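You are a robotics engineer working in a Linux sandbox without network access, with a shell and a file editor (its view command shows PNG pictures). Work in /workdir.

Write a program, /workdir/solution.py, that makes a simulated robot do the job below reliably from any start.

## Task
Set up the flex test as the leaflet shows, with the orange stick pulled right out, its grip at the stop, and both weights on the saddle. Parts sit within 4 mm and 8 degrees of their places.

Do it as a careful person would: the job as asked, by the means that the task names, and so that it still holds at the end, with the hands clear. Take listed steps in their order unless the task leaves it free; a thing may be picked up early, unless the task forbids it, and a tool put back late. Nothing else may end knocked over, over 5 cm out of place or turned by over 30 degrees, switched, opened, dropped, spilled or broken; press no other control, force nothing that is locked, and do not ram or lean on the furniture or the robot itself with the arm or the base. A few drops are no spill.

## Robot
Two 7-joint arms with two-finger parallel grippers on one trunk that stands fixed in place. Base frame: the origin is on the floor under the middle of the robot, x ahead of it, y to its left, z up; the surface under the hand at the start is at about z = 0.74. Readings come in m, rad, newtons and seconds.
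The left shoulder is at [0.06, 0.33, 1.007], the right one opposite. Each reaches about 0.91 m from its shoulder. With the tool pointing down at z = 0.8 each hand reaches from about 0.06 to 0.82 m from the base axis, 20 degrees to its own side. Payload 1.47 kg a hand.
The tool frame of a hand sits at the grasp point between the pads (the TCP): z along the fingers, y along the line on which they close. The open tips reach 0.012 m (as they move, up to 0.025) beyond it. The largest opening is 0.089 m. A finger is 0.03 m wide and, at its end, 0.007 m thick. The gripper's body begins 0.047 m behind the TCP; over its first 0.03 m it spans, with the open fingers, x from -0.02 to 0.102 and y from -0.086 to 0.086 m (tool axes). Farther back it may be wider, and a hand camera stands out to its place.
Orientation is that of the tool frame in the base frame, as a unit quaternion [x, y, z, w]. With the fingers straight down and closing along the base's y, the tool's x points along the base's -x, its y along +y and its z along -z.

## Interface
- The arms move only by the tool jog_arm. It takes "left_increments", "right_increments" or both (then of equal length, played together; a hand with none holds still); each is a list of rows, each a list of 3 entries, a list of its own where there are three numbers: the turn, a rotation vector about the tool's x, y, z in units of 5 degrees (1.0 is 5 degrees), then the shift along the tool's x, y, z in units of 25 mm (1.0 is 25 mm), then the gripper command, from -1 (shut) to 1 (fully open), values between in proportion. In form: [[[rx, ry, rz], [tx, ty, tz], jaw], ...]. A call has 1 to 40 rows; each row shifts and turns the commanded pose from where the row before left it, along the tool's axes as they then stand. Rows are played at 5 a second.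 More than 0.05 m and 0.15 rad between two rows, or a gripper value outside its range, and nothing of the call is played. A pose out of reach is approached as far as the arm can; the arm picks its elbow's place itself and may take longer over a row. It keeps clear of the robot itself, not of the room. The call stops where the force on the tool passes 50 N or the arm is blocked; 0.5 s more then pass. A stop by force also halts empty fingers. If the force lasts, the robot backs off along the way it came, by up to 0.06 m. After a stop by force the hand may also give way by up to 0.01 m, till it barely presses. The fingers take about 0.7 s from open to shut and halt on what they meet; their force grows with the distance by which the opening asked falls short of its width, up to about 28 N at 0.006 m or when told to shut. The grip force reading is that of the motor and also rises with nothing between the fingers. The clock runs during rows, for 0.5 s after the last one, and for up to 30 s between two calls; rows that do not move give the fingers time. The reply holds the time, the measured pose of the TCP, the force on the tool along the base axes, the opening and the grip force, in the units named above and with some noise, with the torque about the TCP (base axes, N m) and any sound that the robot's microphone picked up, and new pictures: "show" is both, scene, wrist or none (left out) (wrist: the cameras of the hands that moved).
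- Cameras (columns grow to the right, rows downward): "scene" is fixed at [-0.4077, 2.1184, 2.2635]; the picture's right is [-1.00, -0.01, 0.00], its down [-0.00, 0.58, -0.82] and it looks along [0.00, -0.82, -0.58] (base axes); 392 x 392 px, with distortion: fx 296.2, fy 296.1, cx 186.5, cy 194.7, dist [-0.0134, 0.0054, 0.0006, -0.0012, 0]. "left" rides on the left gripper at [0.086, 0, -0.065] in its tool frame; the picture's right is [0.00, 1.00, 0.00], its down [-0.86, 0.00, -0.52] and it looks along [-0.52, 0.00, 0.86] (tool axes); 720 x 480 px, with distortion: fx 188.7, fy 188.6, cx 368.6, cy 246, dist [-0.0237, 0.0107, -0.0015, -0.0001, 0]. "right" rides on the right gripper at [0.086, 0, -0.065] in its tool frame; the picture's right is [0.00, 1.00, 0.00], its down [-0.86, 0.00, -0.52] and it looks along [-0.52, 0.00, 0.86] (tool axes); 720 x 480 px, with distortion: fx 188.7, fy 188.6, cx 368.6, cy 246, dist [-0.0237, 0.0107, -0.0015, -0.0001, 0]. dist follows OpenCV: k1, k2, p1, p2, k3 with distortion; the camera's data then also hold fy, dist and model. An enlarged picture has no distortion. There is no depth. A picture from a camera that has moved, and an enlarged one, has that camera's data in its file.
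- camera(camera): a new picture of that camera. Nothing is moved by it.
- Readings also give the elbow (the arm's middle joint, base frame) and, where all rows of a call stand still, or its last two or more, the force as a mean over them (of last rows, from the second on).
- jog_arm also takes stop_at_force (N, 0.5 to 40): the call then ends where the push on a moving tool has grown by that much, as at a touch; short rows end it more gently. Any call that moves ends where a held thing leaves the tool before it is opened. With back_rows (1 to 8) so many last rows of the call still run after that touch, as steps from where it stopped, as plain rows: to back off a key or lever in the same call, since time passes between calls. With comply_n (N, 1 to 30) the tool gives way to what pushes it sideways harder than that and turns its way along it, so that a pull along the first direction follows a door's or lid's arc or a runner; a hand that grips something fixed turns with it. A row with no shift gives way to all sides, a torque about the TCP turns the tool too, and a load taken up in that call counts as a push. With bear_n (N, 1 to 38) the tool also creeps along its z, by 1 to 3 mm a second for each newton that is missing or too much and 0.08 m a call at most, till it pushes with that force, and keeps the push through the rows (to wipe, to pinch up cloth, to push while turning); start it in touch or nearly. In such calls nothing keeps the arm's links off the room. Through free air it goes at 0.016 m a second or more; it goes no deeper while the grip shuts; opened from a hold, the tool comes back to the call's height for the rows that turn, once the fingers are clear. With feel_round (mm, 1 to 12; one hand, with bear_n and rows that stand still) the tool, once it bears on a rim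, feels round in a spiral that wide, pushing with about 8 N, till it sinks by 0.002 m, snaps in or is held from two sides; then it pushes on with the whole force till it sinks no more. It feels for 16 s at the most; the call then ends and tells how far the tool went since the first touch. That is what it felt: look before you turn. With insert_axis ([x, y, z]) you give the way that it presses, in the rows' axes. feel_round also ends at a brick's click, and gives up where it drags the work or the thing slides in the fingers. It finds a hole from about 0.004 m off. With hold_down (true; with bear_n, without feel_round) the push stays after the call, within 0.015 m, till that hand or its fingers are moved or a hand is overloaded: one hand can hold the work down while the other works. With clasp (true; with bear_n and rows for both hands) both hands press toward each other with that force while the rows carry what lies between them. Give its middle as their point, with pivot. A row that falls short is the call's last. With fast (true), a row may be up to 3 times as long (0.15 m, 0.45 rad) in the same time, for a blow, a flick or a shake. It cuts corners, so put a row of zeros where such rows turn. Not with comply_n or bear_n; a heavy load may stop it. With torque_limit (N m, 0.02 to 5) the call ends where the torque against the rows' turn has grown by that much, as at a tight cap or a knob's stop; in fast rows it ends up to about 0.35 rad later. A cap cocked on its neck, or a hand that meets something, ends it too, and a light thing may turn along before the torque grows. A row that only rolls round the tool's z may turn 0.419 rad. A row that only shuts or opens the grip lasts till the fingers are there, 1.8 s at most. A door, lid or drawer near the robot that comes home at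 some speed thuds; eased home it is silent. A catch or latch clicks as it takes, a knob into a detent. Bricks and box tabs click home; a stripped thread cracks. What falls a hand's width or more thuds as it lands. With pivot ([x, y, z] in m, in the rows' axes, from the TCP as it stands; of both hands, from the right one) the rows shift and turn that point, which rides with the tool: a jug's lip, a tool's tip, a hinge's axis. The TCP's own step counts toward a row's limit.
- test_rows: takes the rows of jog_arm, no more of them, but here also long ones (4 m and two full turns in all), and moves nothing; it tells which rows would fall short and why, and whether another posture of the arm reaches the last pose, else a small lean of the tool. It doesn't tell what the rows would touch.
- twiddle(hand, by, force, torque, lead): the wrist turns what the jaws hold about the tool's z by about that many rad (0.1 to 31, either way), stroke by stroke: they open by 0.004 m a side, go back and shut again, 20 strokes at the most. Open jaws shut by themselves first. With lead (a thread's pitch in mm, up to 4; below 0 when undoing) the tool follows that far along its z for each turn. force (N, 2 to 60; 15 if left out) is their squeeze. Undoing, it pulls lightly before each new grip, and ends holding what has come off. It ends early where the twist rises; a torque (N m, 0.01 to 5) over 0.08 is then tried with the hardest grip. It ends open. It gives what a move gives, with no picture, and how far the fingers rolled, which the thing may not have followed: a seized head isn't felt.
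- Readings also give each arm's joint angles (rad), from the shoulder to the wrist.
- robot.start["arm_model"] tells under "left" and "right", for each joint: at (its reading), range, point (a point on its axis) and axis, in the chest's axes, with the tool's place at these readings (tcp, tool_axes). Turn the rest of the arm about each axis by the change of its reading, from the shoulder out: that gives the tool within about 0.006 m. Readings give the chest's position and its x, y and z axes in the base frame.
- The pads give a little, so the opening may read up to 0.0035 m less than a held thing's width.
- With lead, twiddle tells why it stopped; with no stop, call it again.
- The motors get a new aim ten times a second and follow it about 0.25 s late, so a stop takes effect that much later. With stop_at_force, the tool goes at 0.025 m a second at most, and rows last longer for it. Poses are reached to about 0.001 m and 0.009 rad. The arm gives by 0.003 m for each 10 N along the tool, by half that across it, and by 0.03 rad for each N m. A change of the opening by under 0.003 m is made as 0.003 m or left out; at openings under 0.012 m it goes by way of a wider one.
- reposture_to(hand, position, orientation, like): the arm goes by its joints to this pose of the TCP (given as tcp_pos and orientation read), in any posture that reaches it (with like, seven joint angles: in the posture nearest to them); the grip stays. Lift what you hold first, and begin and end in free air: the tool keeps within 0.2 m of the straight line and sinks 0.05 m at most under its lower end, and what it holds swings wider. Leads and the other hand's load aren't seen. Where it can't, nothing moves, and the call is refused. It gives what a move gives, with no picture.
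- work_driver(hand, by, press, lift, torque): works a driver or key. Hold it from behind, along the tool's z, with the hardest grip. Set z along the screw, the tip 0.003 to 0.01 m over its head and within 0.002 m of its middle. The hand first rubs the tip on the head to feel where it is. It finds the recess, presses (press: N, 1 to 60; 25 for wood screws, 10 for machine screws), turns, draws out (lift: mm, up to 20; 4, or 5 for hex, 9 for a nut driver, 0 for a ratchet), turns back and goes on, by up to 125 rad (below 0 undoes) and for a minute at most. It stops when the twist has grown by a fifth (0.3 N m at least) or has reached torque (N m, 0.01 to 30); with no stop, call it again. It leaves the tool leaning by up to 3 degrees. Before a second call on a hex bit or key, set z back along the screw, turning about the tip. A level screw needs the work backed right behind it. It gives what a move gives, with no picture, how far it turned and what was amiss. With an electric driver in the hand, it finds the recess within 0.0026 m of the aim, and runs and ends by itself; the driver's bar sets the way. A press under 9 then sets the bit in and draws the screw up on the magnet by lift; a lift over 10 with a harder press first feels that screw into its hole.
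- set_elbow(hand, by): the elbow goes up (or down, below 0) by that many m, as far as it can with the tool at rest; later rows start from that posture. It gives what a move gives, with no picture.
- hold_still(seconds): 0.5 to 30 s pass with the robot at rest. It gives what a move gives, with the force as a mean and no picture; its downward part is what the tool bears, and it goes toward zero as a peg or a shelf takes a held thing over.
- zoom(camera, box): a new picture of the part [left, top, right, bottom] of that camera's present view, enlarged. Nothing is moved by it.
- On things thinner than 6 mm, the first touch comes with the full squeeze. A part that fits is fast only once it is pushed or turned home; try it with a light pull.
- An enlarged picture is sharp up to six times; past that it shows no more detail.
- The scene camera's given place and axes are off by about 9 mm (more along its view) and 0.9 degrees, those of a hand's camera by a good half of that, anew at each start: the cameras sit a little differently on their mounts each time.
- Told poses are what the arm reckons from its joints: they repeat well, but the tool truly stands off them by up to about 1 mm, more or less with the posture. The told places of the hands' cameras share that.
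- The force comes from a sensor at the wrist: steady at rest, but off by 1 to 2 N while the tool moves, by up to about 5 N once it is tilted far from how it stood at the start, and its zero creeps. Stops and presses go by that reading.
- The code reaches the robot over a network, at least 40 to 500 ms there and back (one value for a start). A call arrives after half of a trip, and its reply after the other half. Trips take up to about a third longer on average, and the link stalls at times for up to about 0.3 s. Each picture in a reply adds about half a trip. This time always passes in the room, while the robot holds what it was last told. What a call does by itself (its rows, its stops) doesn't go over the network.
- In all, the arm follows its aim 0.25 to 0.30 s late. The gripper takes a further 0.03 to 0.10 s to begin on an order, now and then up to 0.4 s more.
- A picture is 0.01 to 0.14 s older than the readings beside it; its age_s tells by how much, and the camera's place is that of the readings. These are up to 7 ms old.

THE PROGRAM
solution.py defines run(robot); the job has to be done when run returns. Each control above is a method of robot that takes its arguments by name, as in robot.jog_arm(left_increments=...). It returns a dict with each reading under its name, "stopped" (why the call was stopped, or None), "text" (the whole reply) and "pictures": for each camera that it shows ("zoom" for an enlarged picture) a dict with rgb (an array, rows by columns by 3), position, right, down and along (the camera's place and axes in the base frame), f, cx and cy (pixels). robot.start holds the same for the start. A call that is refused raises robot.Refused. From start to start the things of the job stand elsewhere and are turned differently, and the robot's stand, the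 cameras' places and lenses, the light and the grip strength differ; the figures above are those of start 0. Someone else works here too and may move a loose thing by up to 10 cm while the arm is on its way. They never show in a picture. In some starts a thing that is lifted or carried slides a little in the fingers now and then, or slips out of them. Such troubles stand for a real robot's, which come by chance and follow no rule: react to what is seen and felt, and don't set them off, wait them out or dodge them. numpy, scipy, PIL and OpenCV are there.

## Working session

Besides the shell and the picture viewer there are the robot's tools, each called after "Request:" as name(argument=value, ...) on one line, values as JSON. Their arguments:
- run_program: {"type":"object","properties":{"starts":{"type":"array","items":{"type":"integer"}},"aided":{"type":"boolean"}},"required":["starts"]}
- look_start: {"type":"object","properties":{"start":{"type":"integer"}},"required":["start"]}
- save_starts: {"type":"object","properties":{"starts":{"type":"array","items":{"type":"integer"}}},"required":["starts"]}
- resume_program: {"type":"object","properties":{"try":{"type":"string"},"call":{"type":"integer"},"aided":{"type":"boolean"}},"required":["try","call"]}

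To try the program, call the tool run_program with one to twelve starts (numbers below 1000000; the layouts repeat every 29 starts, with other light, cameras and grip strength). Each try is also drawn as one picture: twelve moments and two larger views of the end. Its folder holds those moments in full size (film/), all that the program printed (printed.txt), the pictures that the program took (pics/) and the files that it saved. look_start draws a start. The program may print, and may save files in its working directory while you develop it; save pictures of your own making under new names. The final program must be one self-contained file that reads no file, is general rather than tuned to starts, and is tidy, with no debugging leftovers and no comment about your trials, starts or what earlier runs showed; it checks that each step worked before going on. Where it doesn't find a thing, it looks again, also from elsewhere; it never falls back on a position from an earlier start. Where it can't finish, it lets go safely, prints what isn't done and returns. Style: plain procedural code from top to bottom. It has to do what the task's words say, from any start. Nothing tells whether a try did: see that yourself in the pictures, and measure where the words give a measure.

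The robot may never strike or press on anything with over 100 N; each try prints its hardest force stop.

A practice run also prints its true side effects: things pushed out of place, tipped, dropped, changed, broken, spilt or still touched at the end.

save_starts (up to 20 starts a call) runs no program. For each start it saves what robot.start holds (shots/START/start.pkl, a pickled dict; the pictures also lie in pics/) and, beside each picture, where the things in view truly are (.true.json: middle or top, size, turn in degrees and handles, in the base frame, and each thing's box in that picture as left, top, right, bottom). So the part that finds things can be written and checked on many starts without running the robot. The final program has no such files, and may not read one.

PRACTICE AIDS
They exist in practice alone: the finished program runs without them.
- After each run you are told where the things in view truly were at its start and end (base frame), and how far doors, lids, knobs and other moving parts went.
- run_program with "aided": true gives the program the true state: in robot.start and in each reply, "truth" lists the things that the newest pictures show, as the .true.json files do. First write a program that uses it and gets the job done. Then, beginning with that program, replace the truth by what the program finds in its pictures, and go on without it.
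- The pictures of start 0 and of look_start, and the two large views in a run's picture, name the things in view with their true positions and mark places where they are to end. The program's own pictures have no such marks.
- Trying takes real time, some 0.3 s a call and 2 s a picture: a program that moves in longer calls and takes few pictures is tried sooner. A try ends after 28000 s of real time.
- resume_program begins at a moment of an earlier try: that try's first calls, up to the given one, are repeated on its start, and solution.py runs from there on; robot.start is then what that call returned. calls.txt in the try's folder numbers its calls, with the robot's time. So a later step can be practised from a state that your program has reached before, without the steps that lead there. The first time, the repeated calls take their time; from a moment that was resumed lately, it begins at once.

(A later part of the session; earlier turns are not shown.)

Request:
run_program(starts=[4,7,11,14,15,17,21,23,26,27], aided=true)

```text
start 4: the program ran to its end; ended at 44 s after 32 calls; force stops 0; side effects: none; picture: runs/009_start4/film.png
truly, at the start (base frame, m): flex test bed middle [0.594, 0.211, 0.797], turned -91.0 degrees; orange test stick middle [0.583, 0.566, 0.775], turned 6.0 degrees; grip rest middle [0.617, -0.14, 0.77], turned -87.0 degrees; tip rest middle [0.6, -0.18, 0.771], turned -90.0 degrees; load saddle middle [0.742, -0.133, 0.777], turned -175.0 degrees; disc weight middle [0.454, 0.083, 0.748], turned 99.0 degrees; disc weight middle [0.487, -0.209, 0.757], turned -163.0 degrees; flex test leaflet middle [0.81, 0.17, 0.873], turned -92.0 degrees
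truly, at the end (base frame, m): flex test bed middle [0.594, 0.211, 0.797], turned -91.0 degrees; orange test stick middle [0.583, 0.566, 0.775], turned 6.0 degrees; grip rest middle [0.617, -0.14, 0.77], turned -87.0 degrees; tip rest middle [0.6, -0.18, 0.771], turned -90.0 degrees; load saddle middle [0.742, -0.133, 0.777], turned -175.0 degrees; disc weight middle [0.454, 0.083, 0.748], turned 99.0 degrees; disc weight middle [0.487, -0.209, 0.757], turned -163.0 degrees; orange test stick middle section middle [0.614, 0.569, 0.775], slid to 0.0 (shut 0.0, open 0.12); orange test stick tip section middle [0.641, 0.572, 0.775], slid to 0.0 (shut 0.0, open 0.12); stick board middle [0.608, 0.568, 0.756], turned -84.0 degrees; weight board middle [0.615, -0.14, 0.744], turned -90.0 degrees; blue t-shirt middle [0.748, 0.968, 0.784], its own corners (two of the hem, then the upper outer ends) [[0.842, 0.976, 0.743], [0.738, 0.949, 0.742], [0.829, 1.096, 0.752], [0.817, 0.908, 0.741]], the middle of its top edge [0.638, 1.0, 0.745], 12% lying open
truly, parts that move: orange test stick middle section slides from 0 (shut) to 120 (open) mm: 0 at the start, 0 to 0 on the way, 0 at the end; orange test stick tip section slides from 0 (shut) to 120 (open) mm: 0 at the start, 0 to 0 on the way, 0 at the end

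start 7: the program ran to its end; ended at 39 s after 31 calls; force stops 0; side effects: none; picture: runs/009_start7/film.png
truly, at the start (base frame, m): flex test bed middle [0.588, 0.233, 0.797], turned -90.0 degrees; orange test stick middle [0.601, 0.593, 0.775], turned 3.0 degrees; grip rest middle [0.57, -0.092, 0.77], turned 42.0 degrees; tip rest middle [0.582, -0.171, 0.771], turned -143.0 degrees; load saddle middle [0.708, -0.066, 0.777], turned 73.0 degrees; disc weight middle [0.451, -0.046, 0.755], turned 47.0 degrees; disc weight middle [0.572, -0.262, 0.748], turned -22.0 degrees; weight board middle [0.608, -0.125, 0.744], turned -88.0 degrees; flex test leaflet middle [0.805, 0.213, 0.873], turned -87.0 degrees
truly, at the end (base frame, m): flex test bed middle [0.588, 0.233, 0.797], turned -90.0 degrees; orange test stick middle [0.601, 0.593, 0.775], turned 3.0 degrees; grip rest middle [0.57, -0.092, 0.77], turned 42.0 degrees; tip rest middle [0.582, -0.171, 0.771], turned -143.0 degrees; load saddle middle [0.708, -0.066, 0.777], turned 73.0 degrees; disc weight middle [0.451, -0.046, 0.755], turned 47.0 degrees; disc weight middle [0.572, -0.262, 0.748], turned -22.0 degrees; orange test stick middle section middle [0.632, 0.594, 0.775], slid to 0.0 (shut 0.0, open 0.12); orange test stick tip section middle [0.659, 0.595, 0.775], slid to 0.0 (shut 0.0, open 0.12); stick board middle [0.626, 0.594, 0.756], turned -87.0 degrees; weight board middle [0.608, -0.125, 0.744], turned -88.0 degrees; blue t-shirt middle [0.748, 0.968, 0.784], its own corners (two of the hem, then the upper outer ends) [[0.842, 0.976, 0.743], [0.737, 0.949, 0.742], [0.828, 1.097, 0.752], [0.817, 0.908, 0.741]], the middle of its top edge [0.637, 1.0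, 0.745], 12% lying open
truly, parts that move: orange test stick middle section slides from 0 (shut) to 120 (open) mm: 0 at the start, 0 to 0 on the way, 0 at the end; orange test stick tip section slides from 0 (shut) to 120 (open) mm: 0 at the start, 0 to 0 on the way, 0 at the end

start 11: the program ran to its end; ended at 45 s after 32 calls; force stops 0; side effects: none; picture: runs/009_start11/film.png
truly, at the start (base frame, m): flex test bed middle [0.579, 0.219, 0.797], turned -96.0 degrees; orange test stick middle [0.582, 0.59, 0.775], turned 2.0 degrees; grip rest middle [0.602, -0.112, 0.77], turned -93.0 degrees; tip rest middle [0.58, -0.186, 0.771], turned 111.0 degrees; load saddle middle [0.702, -0.123, 0.777], turned 36.0 degrees; disc weight middle [0.512, -0.107, 0.757], turned -93.0 degrees; disc weight middle [0.496, -0.241, 0.753], turned 65.0 degrees; flex test leaflet middle [0.817, 0.224, 0.873], turned -88.0 degrees
truly, at the end (base frame, m): flex test bed middle [0.579, 0.219, 0.797], turned -96.0 degrees; orange test stick middle [0.582, 0.59, 0.775], turned 2.0 degrees; grip rest middle [0.602, -0.112, 0.77], turned -93.0 degrees; tip rest middle [0.58, -0.186, 0.771], turned 111.0 degrees; load saddle middle [0.702, -0.123, 0.777], turned 36.0 degrees; disc weight middle [0.512, -0.107, 0.757], turned -93.0 degrees; disc weight middle [0.496, -0.241, 0.753], turned 65.0 degrees; orange test stick middle section middle [0.613, 0.591, 0.775], slid to 0.0 (shut 0.0, open 0.12); orange test stick tip section middle [0.64, 0.592, 0.775], slid to 0.0 (shut 0.0, open 0.12); stick board middle [0.608, 0.591, 0.756], turned -88.0 degrees; weight board middle [0.615, -0.152, 0.744], turned -93.0 degrees; blue t-shirt middle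 [0.748, 0.968, 0.784], its own corners (two of the hem, then the upper outer ends) [[0.842, 0.976, 0.743], [0.737, 0.949, 0.742], [0.828, 1.097, 0.752], [0.817, 0.908, 0.741]], the middle of its top edge [0.637, 1.0, 0.745], 12% lying open
truly, parts that move: orange test stick middle section slides from 0 (shut) to 120 (open) mm: 0 at the start, 0 to 0 on the way, 0 at the end; orange test stick tip section slides from 0 (shut) to 120 (open) mm: 0 at the start, 0 to 0 on the way, 0 at the end

start 14: the program ran to its end; ended at 34 s after 31 calls; force stops 0; side effects: none; picture: runs/009_start14/film.png
truly, at the start (base frame, m): flex test bed middle [0.623, 0.17, 0.797], turned -89.0 degrees; orange test stick middle [0.684, 0.55, 0.775], turned -13.0 degrees; grip rest middle [0.682, -0.155, 0.77], turned -94.0 degrees; tip rest middle [0.676, -0.234, 0.771], turned -94.0 degrees; load saddle middle [0.757, -0.184, 0.777], turned 8.0 degrees; disc weight middle [0.565, -0.177, 0.757], turned -124.0 degrees; disc weight middle [0.589, -0.348, 0.748], turned -146.0 degrees
truly, at the end (base frame, m): flex test bed middle [0.623, 0.17, 0.797], turned -89.0 degrees; orange test stick middle [0.684, 0.55, 0.775], turned -13.0 degrees; grip rest middle [0.682, -0.155, 0.77], turned -94.0 degrees; tip rest middle [0.676, -0.234, 0.771], turned -94.0 degrees; load saddle middle [0.757, -0.184, 0.777], turned 8.0 degrees; disc weight middle [0.565, -0.177, 0.757], turned -124.0 degrees; disc weight middle [0.589, -0.348, 0.748], turned -146.0 degrees; stick board middle [0.709, 0.544, 0.756], turned -103.0 degrees; weight board middle [0.694, -0.196, 0.744], turned -94.0 degrees; blue t-shirt middle [0.798, 0.918, 0.784], its own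 corners (two of the hem, then the upper outer ends) [[0.892, 0.926, 0.743], [0.787, 0.899, 0.742], [0.878, 1.047, 0.752], [0.867, 0.858, 0.741]], the middle of its top edge [0.687, 0.95, 0.745], 12% lying open
truly, parts that move: orange test stick middle section slides from 0 (shut) to 120 (open) mm: 0 at the start, 0 to 0 on the way, 0 at the end; orange test stick tip section slides from 0 (shut) to 120 (open) mm: 0 at the start, 0 to 0 on the way, 0 at the end

start 15: the program ran to its end; ended at 40 s after 31 calls; force stops 0; side effects: none; picture: runs/009_start15/film.png
truly, at the start (base frame, m): flex test bed middle [0.54, 0.227, 0.797], turned -81.0 degrees; orange test stick middle [0.598, 0.575, 0.775], turned 3.0 degrees; grip rest middle [0.6, -0.1, 0.77], turned -90.0 degrees; tip rest middle [0.604, -0.159, 0.771], turned 137.0 degrees; load saddle middle [0.756, -0.086, 0.777], turned -68.0 degrees; disc weight middle [0.73, -0.225, 0.756], turned -156.0 degrees; disc weight middle [0.513, -0.278, 0.748], turned 173.0 degrees
truly, at the end (base frame, m): flex test bed middle [0.54, 0.227, 0.797], turned -81.0 degrees; orange test stick middle [0.598, 0.575, 0.775], turned 3.0 degrees; grip rest middle [0.6, -0.1, 0.77], turned -90.0 degrees; tip rest middle [0.604, -0.159, 0.771], turned 137.0 degrees; load saddle middle [0.756, -0.086, 0.777], turned -68.0 degrees; disc weight middle [0.73, -0.225, 0.756], turned -156.0 degrees; disc weight middle [0.513, -0.278, 0.748], turned 173.0 degrees; orange test stick middle section middle [0.629, 0.577, 0.775], slid to 0.0 (shut 0.0, open 0.12); orange test stick tip section middle [0.656, 0.578, 0.775], slid to 0.0 (shut 0.0, open 0.12); stick board middle [0.623, 0.576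, 0.756], turned -87.0 degrees; weight board middle [0.615, -0.14, 0.744], turned -90.0 degrees; blue t-shirt middle [0.748, 0.968, 0.784], its own corners (two of the hem, then the upper outer ends) [[0.842, 0.976, 0.743], [0.738, 0.949, 0.742], [0.829, 1.096, 0.752], [0.817, 0.908, 0.741]], the middle of its top edge [0.638, 1.0, 0.745], 12% lying open; flex test leaflet middle [0.832, 0.255, 0.873], turned -95.0 degrees
truly, parts that move: orange test stick middle section slides from 0 (shut) to 120 (open) mm: 0 at the start, 0 to 0 on the way, 0 at the end; orange test stick tip section slides from 0 (shut) to 120 (open) mm: 0 at the start, 0 to 0 on the way, 0 at the end

start 17: the program ran to its end; ended at 29 s after 31 calls; force stops 0; side effects: none; picture: runs/009_start17/film.png
truly, at the start (base frame, m): flex test bed middle [0.541, 0.206, 0.797], turned -69.0 degrees; orange test stick middle [0.625, 0.576, 0.775], turned 15.0 degrees; grip rest middle [0.586, -0.12, 0.77], turned 120.0 degrees; tip rest middle [0.6, -0.18, 0.771], turned -90.0 degrees; load saddle middle [0.748, -0.155, 0.777], turned 5.0 degrees; disc weight middle [0.677, -0.132, 0.757], turned 153.0 degrees; disc weight middle [0.652, -0.265, 0.748], turned 55.0 degrees; weight board middle [0.615, -0.14, 0.744], turned -90.0 degrees
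truly, at the end (base frame, m): flex test bed middle [0.541, 0.206, 0.797], turned -69.0 degrees; orange test stick middle [0.625, 0.576, 0.775], turned 15.0 degrees; grip rest middle [0.586, -0.12, 0.77], turned 120.0 degrees; tip rest middle [0.6, -0.18, 0.771], turned -90.0 degrees; load saddle middle [0.748, -0.155, 0.777], turned 5.0 degrees; disc weight middle [0.677, -0.132, 0.757], turned 153.0 degrees; disc weight middle [0.652, -0.265, 0.748], turned 55.0 degrees; orange test stick middle section middle [0.655, 0.584, 0.775], slid to 0.0 (shut 0.0, open 0.12); orange test stick tip section middle [0.681, 0.591, 0.775], slid to 0.0 (shut 0.0, open 0.12); stick board middle [0.65, 0.583, 0.756], turned -75.0 degrees; weight board middle [0.615, -0.14, 0.744], turned -90.0 degrees; blue t-shirt middle [0.748, 0.968, 0.784], its own corners (two of the hem, then the upper outer ends) [[0.842, 0.976, 0.743], [0.737, 0.949, 0.742], [0.828, 1.097, 0.752], [0.817, 0.908, 0.741]], the middle of its top edge [0.637, 1.0, 0.745], 12% lying open
truly, parts that move: orange test stick middle section slides from 0 (shut) to 120 (open) mm: 0 at the start, 0 to 0 on the way, 0 at the end; orange test stick tip section slides from 0 (shut) to 120 (open) mm: 0 at the start, 0 to 0 on the way, 0 at the end

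start 21: the program ran to its end; ended at 32 s after 31 calls; force stops 0; side effects: none; picture: runs/009_start21/film.png
truly, at the start (base frame, m): flex test bed middle [0.597, 0.168, 0.797], turned 90.0 degrees; orange test stick middle [0.594, 0.54, 0.775], turned 9.0 degrees; grip rest middle [0.566, -0.149, 0.77], turned -92.0 degrees; tip rest middle [0.626, -0.225, 0.771], turned -167.0 degrees; load saddle middle [0.712, -0.19, 0.777], turned -179.0 degrees; disc weight middle [0.489, -0.131, 0.757], turned -127.0 degrees; disc weight middle [0.432, -0.235, 0.757], turned 39.0 degrees; weight board middle [0.579, -0.19, 0.744], turned -92.0 degrees
truly, at the end (base frame, m): flex test bed middle [0.597, 0.168, 0.797], turned 90.0 degrees; orange test stick middle [0.594, 0.54, 0.775], turned 9.0 degrees; grip rest middle [0.566, -0.149, 0.77], turned -92.0 degrees; tip rest middle [0.626, -0.225, 0.771], turned -167.0 degrees; load saddle middle [0.712, -0.19, 0.777], turned -179.0 degrees; disc weight middle [0.489, -0.131, 0.757], turned -127.0 degrees; disc weight middle [0.432, -0.235, 0.757], turned 39.0 degrees; orange test stick middle section middle [0.624, 0.545, 0.775], slid to 0.0 (shut 0.0, open 0.12); orange test stick tip section middle [0.651, 0.549, 0.775], slid to 0.0 (shut 0.0, open 0.12); stick board middle [0.619, 0.544, 0.756], turned -81.0 degrees; weight board middle [0.579, -0.19, 0.744], turned -92.0 degrees; blue t-shirt middle [0.748, 0.918, 0.784], its own corners (two of the hem, then the upper outer ends) [[0.842, 0.926, 0.743], [0.737, 0.899, 0.742], [0.828, 1.047, 0.752], [0.817, 0.858, 0.741]], the middle of its top edge [0.637, 0.95, 0.745], 12% lying open
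truly, parts that move: orange test stick middle section slides from 0 (shut) to 120 (open) mm: 0 at the start, 0 to 0 on the way, 0 at the end; orange test stick tip section slides from 0 (shut) to 120 (open) mm: 0 at the start, 0 to 0 on the way, 0 at the end

start 23: the program ran to its end; ended at 45 s after 32 calls; force stops 0; side effects: none; picture: runs/009_start23/film.png
truly, at the start (base frame, m): flex test bed middle [0.647, 0.166, 0.797], turned -89.0 degrees; orange test stick middle [0.685, 0.538, 0.775], turned -9.0 degrees; grip rest middle [0.65, -0.15, 0.77], turned -90.0 degrees; tip rest middle [0.701, -0.234, 0.771], turned -105.0 degrees; load saddle middle [0.75, -0.139, 0.777], turned 2.0 degrees; disc weight middle [0.535, 0.006, 0.748], turned 142.0 degrees; disc weight middle [0.441, -0.233, 0.748], turned 113.0 degrees
truly, at the end (base frame, m): flex test bed middle [0.647, 0.166, 0.797], turned -89.0 degrees; orange test stick middle [0.685, 0.538, 0.775], turned -9.0 degrees; grip rest middle [0.65, -0.15, 0.77], turned -90.0 degrees; tip rest middle [0.701, -0.234, 0.771], turned -105.0 degrees; load saddle middle [0.75, -0.139, 0.777], turned 2.0 degrees; disc weight middle [0.535, 0.006, 0.748], turned 142.0 degrees; disc weight middle [0.441, -0.233, 0.748], turned 113.0 degrees; stick board middle [0.71, 0.535, 0.756], turned -99.0 degrees; weight board middle [0.665, -0.19, 0.744], turned -90.0 degrees; blue t-shirt middle [0.798, 0.918, 0.784], its own corners (two of the hem, then the upper outer ends) [[0.892, 0.926, 0.743], [0.788, 0.899, 0.742], [0.879, 1.046, 0.752], [0.867, 0.858, 0.741]], the middle of its top edge [0.688, 0.95, 0.745], 12% lying open
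truly, parts that move: orange test stick middle section slides from 0 (shut) to 120 (open) mm: 0 at the start, 0 to 0 on the way, 0 at the end; orange test stick tip section slides from 0 (shut) to 120 (open) mm: 0 at the start, 0 to 0 on the way, 0 at the end

start 26: the program ran to its end; ended at 31 s after 31 calls; force stops 0; side effects: none; picture: runs/009_start26/film.png
truly, at the start (base frame, m): flex test bed middle [0.554, 0.223, 0.797], turned -86.0 degrees; orange test stick middle [0.613, 0.593, 0.775], turned 1.0 degrees; grip rest middle [0.614, -0.093, 0.77], turned -91.0 degrees; tip rest middle [0.602, -0.143, 0.771], turned 108.0 degrees; load saddle middle [0.712, -0.231, 0.775], turned 45.0 degrees; disc weight middle [0.567, -0.267, 0.748], turned -83.0 degrees; disc weight middle [0.388, -0.196, 0.748], turned 20.0 degrees
truly, at the end (base frame, m): flex test bed middle [0.554, 0.223, 0.797], turned -86.0 degrees; orange test stick middle [0.613, 0.593, 0.775], turned 1.0 degrees; grip rest middle [0.614, -0.093, 0.77], turned -91.0 degrees; tip rest middle [0.602, -0.143, 0.771], turned 108.0 degrees; load saddle middle [0.712, -0.231, 0.775], turned 45.0 degrees; disc weight middle [0.567, -0.267, 0.748], turned -83.0 degrees; disc weight middle [0.388, -0.196, 0.748], turned 20.0 degrees; orange test stick middle section middle [0.644, 0.594, 0.775], slid to 0.0 (shut 0.0, open 0.12); orange test stick tip section middle [0.671, 0.594, 0.775], slid to 0.0 (shut 0.0, open 0.12); stick board middle [0.638, 0.594, 0.756], turned -89.0 degrees; weight board middle [0.628, -0.133, 0.744], turned -91.0 degrees; blue t-shirt middle [0.748, 0.968, 0.784], its own corners (two of the hem, then the upper outer ends) [[0.842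, 0.976, 0.743], [0.738, 0.949, 0.742], [0.829, 1.096, 0.752], [0.817, 0.908, 0.741]], the middle of its top edge [0.638, 1.0, 0.745], 12% lying open; flex test leaflet middle [0.8, 0.247, 0.873], turned -98.0 degrees
truly, parts that move: orange test stick middle section slides from 0 (shut) to 120 (open) mm: 0 at the start, 0 to 0 on the way, 0 at the end; orange test stick tip section slides from 0 (shut) to 120 (open) mm: 0 at the start, 0 to 0 on the way, 0 at the end

start 27: the program ran to its end; ended at 31 s after 31 calls; force stops 0; side effects: none; picture: runs/009_start27/film.png
truly, at the start (base frame, m): flex test bed middle [0.599, 0.169, 0.797], turned 82.0 degrees; orange test stick middle [0.661, 0.521, 0.775], turned -3.0 degrees; grip rest middle [0.636, -0.157, 0.77], turned -89.0 degrees; tip rest middle [0.638, -0.237, 0.771], turned -89.0 degrees; load saddle middle [0.731, -0.163, 0.777], turned -141.0 degrees; disc weight middle [0.549, -0.178, 0.757], turned 10.0 degrees; disc weight middle [0.43, -0.304, 0.748], turned -6.0 degrees; weight board middle [0.652, -0.196, 0.744], turned -89.0 degrees
truly, at the end (base frame, m): flex test bed middle [0.599, 0.169, 0.797], turned 82.0 degrees; orange test stick middle [0.661, 0.521, 0.775], turned -3.0 degrees; grip rest middle [0.636, -0.157, 0.77], turned -89.0 degrees; tip rest middle [0.638, -0.237, 0.771], turned -89.0 degrees; load saddle middle [0.731, -0.163, 0.777], turned -141.0 degrees; disc weight middle [0.549, -0.178, 0.757], turned 10.0 degrees; disc weight middle [0.43, -0.304, 0.748], turned -6.0 degrees; orange test stick middle section middle [0.692, 0.519, 0.775], slid to 0.0 (shut 0.0, open 0.12); orange test stick tip section middle [0.719,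 0.518, 0.775], slid to 0.0 (shut 0.0, open 0.12); stick board middle [0.687, 0.52, 0.756], turned -93.0 degrees; weight board middle [0.652, -0.196, 0.744], turned -89.0 degrees; flex test leaflet middle [0.824, 0.211, 0.873], turned -88.0 degrees; blue t-shirt middle [0.798, 0.918, 0.784], its own corners (two of the hem, then the upper outer ends) [[0.892, 0.926, 0.743], [0.787, 0.899, 0.742], [0.878, 1.047, 0.752], [0.867, 0.858, 0.741]], the middle of its top edge [0.687, 0.95, 0.745], 12% lying open
truly, parts that move: orange test stick middle section slides from 0 (shut) to 120 (open) mm: 0 at the start, 0 to 0 on the way, 0 at the end; orange test stick tip section slides from 0 (shut) to 120 (open) mm: 0 at the start, 0 to 0 on the way, 0 at the end
```

```bash
cd /workdir; grep -h calib runs/009*/log.txt
```

```text
[7.3 #6] calib left True [ 4.03 -0.91  3.9   0.06 -0.19  0.36]
[14.4 #12] calib right True [ 5.96 -2.26  5.89 -0.19  0.1   0.02]
[6.5 #6] calib left True [ 0.32  4.94 -4.27 -0.17 -0.14 -0.08]
[13.1 #12] calib right True [-5.81 -1.3  15.55  0.15  0.42  0.05]
[8.0 #6] calib left True [-1.32  1.25  8.04 -0.65 -0.33  0.  ]
[16.1 #12] calib right True [-4.28  0.62 -3.28 -0.05 -0.35  0.29]
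[6.0 #6] calib left True [-1.92 -2.1  -0.67 -0.13  0.04  0.26]
[12.0 #12] calib right True [ 4.25 -1.96 -4.72 -0.33  0.21  0.01]
[6.7 #6] calib left True [-4.28 -2.15 -0.99  0.43  0.43 -0.13]
[13.1 #12] calib right True [-0.21 -3.76 -1.98  0.25 -0.01  0.08]
[7.3 #6] calib left True [ 6.39  0.36  9.51  0.12 -0.01 -0.09]
[14.7 #12] calib right True [ 2.01 -7.9   3.76 -0.03  0.23  0.3 ]
[6.4 #6] calib left True [-5.75  0.42 -2.9   0.04  0.43  0.39]
[12.8 #12] calib right True [ 4.56 -3.58  0.78 -0.04 -0.04  0.12]
[6.4 #6] calib left True [ 5.09 -4.88 -2.06 -0.14  0.04  0.09]
[12.8 #12] calib right True [ 2.29 -4.02 -2.76  0.07 -0.4   0.15]
[7.0 #6] calib left True [ 5.4  -3.97 -6.44  0.02 -0.39  0.52]
[14.0 #12] calib right True [ 5.48 -6.44  2.09 -0.06  0.14  0.32]
[7.6 #6] calib left True [ 1.91 -1.02  8.07  0.21  0.28  0.33]
[15.3 #12] calib right True [ 2.02 -2.03  1.35 -0.28 -0.07  0.23]
```

```bash
cd /workdir && cat src/a_geometry.py src/b_shapes.py
```

```text
import functools
import itertools

import cv2
import numpy as np
from scipy.spatial import ConvexHull
from scipy.spatial.transform import Rotation

MM = 0.001
X, Y, Z = np.eye(3)


# ---------------------------------------------------------------- poses (4 x 4 matrices)

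def frame(place=(0, 0, 0), turn=np.eye(3)):
    pose = np.eye(4)
    pose[:3, :3], pose[:3, 3] = turn, place
    return pose


def shift(x=0.0, y=0.0, z=0.0):
    return frame((x, y, z))


def spin(axis, degrees):
    return frame(turn=Rotation.from_rotvec(np.asarray(axis) * np.radians(degrees)).as_matrix())


def twist(step):
    return frame(step[:3], Rotation.from_rotvec(step[3:]).as_matrix())


def untwist(pose):
    return np.r_[pose[:3, 3], Rotation.from_matrix(pose[:3, :3]).as_rotvec()]


def inverse(pose):
    return frame(-pose[:3, :3].T @ pose[:3, 3], pose[:3, :3].T)


def apply(pose, points):
    return np.asarray(points) @ pose[:3, :3].T + pose[:3, 3]


def unit(vector):
    return vector / np.maximum(np.linalg.norm(vector, axis=-1, keepdims=True), 1e-12)


def bearing(vector):
    return np.degrees(np.arctan2(vector[1], vector[0]))


def nearest_turn(angle, to):
    return to + (angle - to + 180) % 360 - 180


def slope(pose):
    return np.degrees(np.arccos(np.clip(pose[2, 2], -1, 1)))


# ---------------------------------------------------------------- shapes (built in mm, kept in m)
# A shape is a set of convex solids, with points on its visible edges and its round shafts.

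def new_shape(spacing):
    return {"spacing": spacing, "points": np.zeros((0, 3)), "tangents": np.zeros((0, 3)),
            "shafts": [], "corners": [], "planes": []}


def add_edge_points(shape, points, tangents):
    shape["points"] = np.vstack([shape["points"], points * MM])
    shape["tangents"] = np.vstack([shape["tangents"], np.broadcast_to(tangents, points.shape)])


def spread(length, spacing):
    count = max(1, round(length / spacing))
    return (np.arange(count) + 0.5) / count


def add_line(shape, a, b):
    a, b = np.array(a, float), np.array(b, float)
    share = spread(np.linalg.norm(b - a), shape["spacing"])
    add_edge_points(shape, a + share[:, None] * (b - a), unit(b - a))


def circle(axis, count):
    angle = np.arange(count)[:, None] * 2 * np.pi / count
    return np.cos(angle) * np.cross(Y, axis) + np.sin(angle) * Y


def add_ring(shape, centre, axis, radius):
    spokes = circle(axis, 16 if radius < 6 else 32 if radius < 15 else 72)
    add_edge_points(shape, np.array(centre) + radius * spokes, np.cross(axis, spokes))


def add_solid(shape, corners):
    corners = np.array(corners, float) * MM
    shape["corners"].append(corners)
    shape["planes"].append(np.unique(ConvexHull(corners).equations.round(6), axis=0))


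def add_profile(shape, outline, x0, x1):
    """Edges of an outline in (y, z) drawn out along x."""
    for a, b in zip(outline, outline[1:] + outline[:1]):
        add_line(shape, (x0, *a), (x1, *a))
        add_line(shape, (x0, *a), (x0, *b))
        add_line(shape, (x1, *a), (x1, *b))


def add_block(shape, xs, ys, zs, edges=True):
    add_solid(shape, list(itertools.product(xs, ys, zs)))
    if edges:
        add_profile(shape, [(ys[0], zs[0]), (ys[1], zs[0]), (ys[1], zs[1]), (ys[0], zs[1])], *xs)


def add_shaft(shape, foot, axis, radius, length, rims=(0, 1)):
    foot = np.array(foot, float)
    spokes = radius * circle(axis, 16 if radius < 15 else 36)
    add_solid(shape, np.vstack([foot + spokes, foot + spokes + axis * length]))
    stations = spread(length, min(shape["spacing"], 2.5)) * length
    shape["shafts"].append((foot * MM, axis, radius * MM, stations * MM))
    for end in rims:
        add_ring(shape, foot + axis * length * end, axis, radius)


def edge_points(shape, eye):
    """Edge points and their tangents, with the shafts' outlines as seen from eye."""
    points, tangents = [shape["points"]], [shape["tangents"]]
    for foot, axis, radius, stations in shape["shafts"]:
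        out = eye - foot - axis * ((eye - foot) @ axis)
        cos = min(radius / np.linalg.norm(out), 1)
        for side in (-1, 1):
            rim = cos * unit(out) + side * np.sqrt(1 - cos * cos) * np.cross(axis, unit(out))
            points.append(foot + radius * rim + stations[:, None] * axis)
            tangents.append(np.tile(axis, (len(stations), 1)))
    return np.vstack(points), np.vstack(tangents)


def hidden(shape, eye, points, margin):
    """Which points the shape, grown by margin, hides from eye (all in the shape's frame)."""
    covered = np.zeros(len(points), bool)
    for planes in shape["planes"]:
        start = planes[:, :3] @ eye + planes[:, 3] - margin
        rate = (points - eye) @ planes[:, :3].T + 1e-12
        cross = -start / rate
        covered |= np.where(rate < 0, cross, 0).max(1).clip(0) < np.where(rate > 0, cross, 1).min(1).clip(None, 1)
    return covered


def distance_to(shape, points):
    """A lower bound on each point's distance from the shape; below zero inside it."""
    return np.min([(points @ planes[:, :3].T + planes[:, 3]).max(1) for planes in shape["planes"]], axis=0)


# ---------------------------------------------------------------- the kit and the hand

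BED_TOP, STOP_FACE, PIN_TOP, POST_TOP = 20, -242, 37.5, 114
GRIP_PINS, TIP_PINS, POSTS = -185, 205, 21
STICK_AXIS, SADDLE_SEAT, SADDLE_TOP, SADDLE_PIN, WEIGHT_TOP = 62, 69, 13.7, 56, 16
TRAVEL = 120
MAX_OPENING = 0.0889
CAMERA_IN_TOOL = shift(0.086, 0, -0.065) @ spin(Y, -31.15) @ spin(Z, 90)


def add_pin(shape, x, y, foot, top, radius, chamfer):
    add_shaft(shape, (x, y, foot), Z, radius, top - chamfer - foot)
    add_ring(shape, (x, y, top), Z, radius - chamfer)
    add_solid(shape, np.vstack([(x, y, top - cut) + circle(Z, 12) * (radius - chamfer + cut) for cut in (0, chamfer)]))


def bed_shape():
    shape = new_shape(3)
    add_block(shape, (-249.4, 249.4), (-49.4, 49.4), (2.4, BED_TOP))
    add_block(shape, (-249.7, STOP_FACE - 0.5), (-15.8, 15.8), (BED_TOP, 76))
    for side in (-1, 1):
        add_pin(shape, GRIP_PINS, side * 26, BED_TOP, PIN_TOP, 2.95, 1.45)
        add_pin(shape, TIP_PINS, side * 20, BED_TOP, PIN_TOP, 2.95, 1.45)
        add_pin(shape, POSTS, side * 33, BED_TOP, POST_TOP, 3.95, 1.8)
    return shape


def rest_shape(hole, top, groove):
    shape = new_shape(1.5)
    end, wall, flange, face = hole + 6.8, hole - 6.95, 11.6, 12.93
    half = [(end, 0), (end, flange), (wall, flange), (wall, top), (wall - 2.05, top)]
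    add_profile(shape, half + [(0, groove)] + [(-y, z) for y, z in half[::-1]], -face, face)
    add_block(shape, (-face, face), (-end, end), (0, flange), edges=False)
    for side in (-1, 1):
        cheek = [(-2, 0), (wall, 0), (wall, top), (wall - 2.05, top), (-2, groove - 2)]
        add_solid(shape, [(x, side * y, z) for x in (-face, face) for y, z in cheek])
        add_ring(shape, (0, side * hole, flange), Z, 3.65)
    return shape


def saddle_shape():
    shape = new_shape(1.5)
    add_block(shape, (-21.8, 21.8), (-41.9, 41.9), (0, SADDLE_TOP))
    for side in (-1, 1):
        add_shaft(shape, (0, side * 33, SADDLE_TOP), Z, 7.85, 16)
        add_ring(shape, (0, side * 33, SADDLE_TOP + 16), Z, 4.4)
    add_pin(shape, 0, 0, SADDLE_TOP, SADDLE_PIN - 0.2, 3.95, 1.85)
    return shape


def weight_shape():
    shape = new_shape(1.5)
    add_shaft(shape, (0, 0, 0.3), Z, 21.95, WEIGHT_TOP - 0.6)
    for z in (0, WEIGHT_TOP):
        add_ring(shape, (0, 0, z), Z, 4.65)
    return shape


def stick_shape(middle=0, tip=0):
    """The stick along x from its butt, with its two sections drawn out by so many mm."""
    shape = new_shape(2.5)
    both = middle + tip
    for start, end, radius, rims in [(1.5, 118.5, 12, (0, 1)), (118.5, 206, 8.5, ()), (206, 217, 9.75, (0, 1)),
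                                     (217, 219.5 + middle, 7.25, ()), (219.5 + middle, 232 + middle, 8.75, (0, 1)),
                                     (232 + middle, 234 + both, 6, ()), (234 + both, 259 + both, 7.75, (0, 1)),
                                     (259 + both, 265 + both, 3, ())]:
        add_shaft(shape, (start, 0, 0), X, radius, end - start, rims)
    return shape


def board_shape(length, width):
    shape = new_shape(5)
    add_block(shape, (-length / 2, length / 2), (-width / 2, width / 2), (0, 9))
    return shape


def leaflet_shape():
    shape = new_shape(6)
    add_solid(shape, [(x, y, z) for y in (-210, 210) for x, z in [(0, 0), (190, 0), (150, 265)]])
    add_line(shape, (0, -210, 3), (0, 210, 3))
    for y in (-210, 210):
        add_line(shape, (0, y, 3), (150, y, 265))
    return shape


def finger_tip(width):
    """How far the finger tips reach beyond the TCP at an opening (m)."""
    return np.sqrt(0.055 ** 2 - (width / 2 - 0.009) ** 2) - 0.0312


def hand_shape(width):
    return hand_shape_mm(round(width / MM * 2) / 2)


@functools.lru_cache(maxsize=None)
def hand_shape_mm(width):
    shape = new_shape(6)
    pad, tip = width / 2, finger_tip(width * MM) / MM
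    for side in (-1, 1):
        add_block(shape, (-16, 16), (side * pad, side * (pad + 7)), (tip - 41, tip))
        add_block(shape, (-8, 8), (side * (pad + 7), side * (pad + 14)), (tip - 45, tip - 13))
        knuckle = [(pad + 2, tip - 41), (pad + 18, tip - 37), (pad + 35, tip - 60), (45, -95), (12, -70)]
        add_solid(shape, [(x, side * y, z) for x in (-13, 13) for y, z in knuckle])
        add_profile(shape, [(side * y, z) for y, z in knuckle], -13, 13)
    add_block(shape, (-21, 21), (-40, 40), (-80, -47))
    add_block(shape, (-52, 40), (-52, 52), (-200, -75))
    add_block(shape, (88, 104), (-20, 20), (-95, -47))
    return shape


def finger_outline(width):
    """The edges of the fingers that the hand's own camera sees against the room."""
    shape = new_shape(1)
    pad, tip = width / MM / 2, finger_tip(width) / MM
    for side in (-1, 1):
        for a, b in [((-15.1, 0, -6), (-15.1, 0, -31)), ((-10, 0, 0), (10, 0, 0)),
                     ((15.57, 6.92, -6), (15.57, 6.92, -12)), ((7.52, 13.9, -18), (7.52, 13.9, -31)),
                     ((14.93, 3, -0.57), (14.93, 5.5, -0.57))]:
            add_line(shape, *[(x, side * (pad + y), tip + z) for x, y, z in (a, b)])
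    return shape
```

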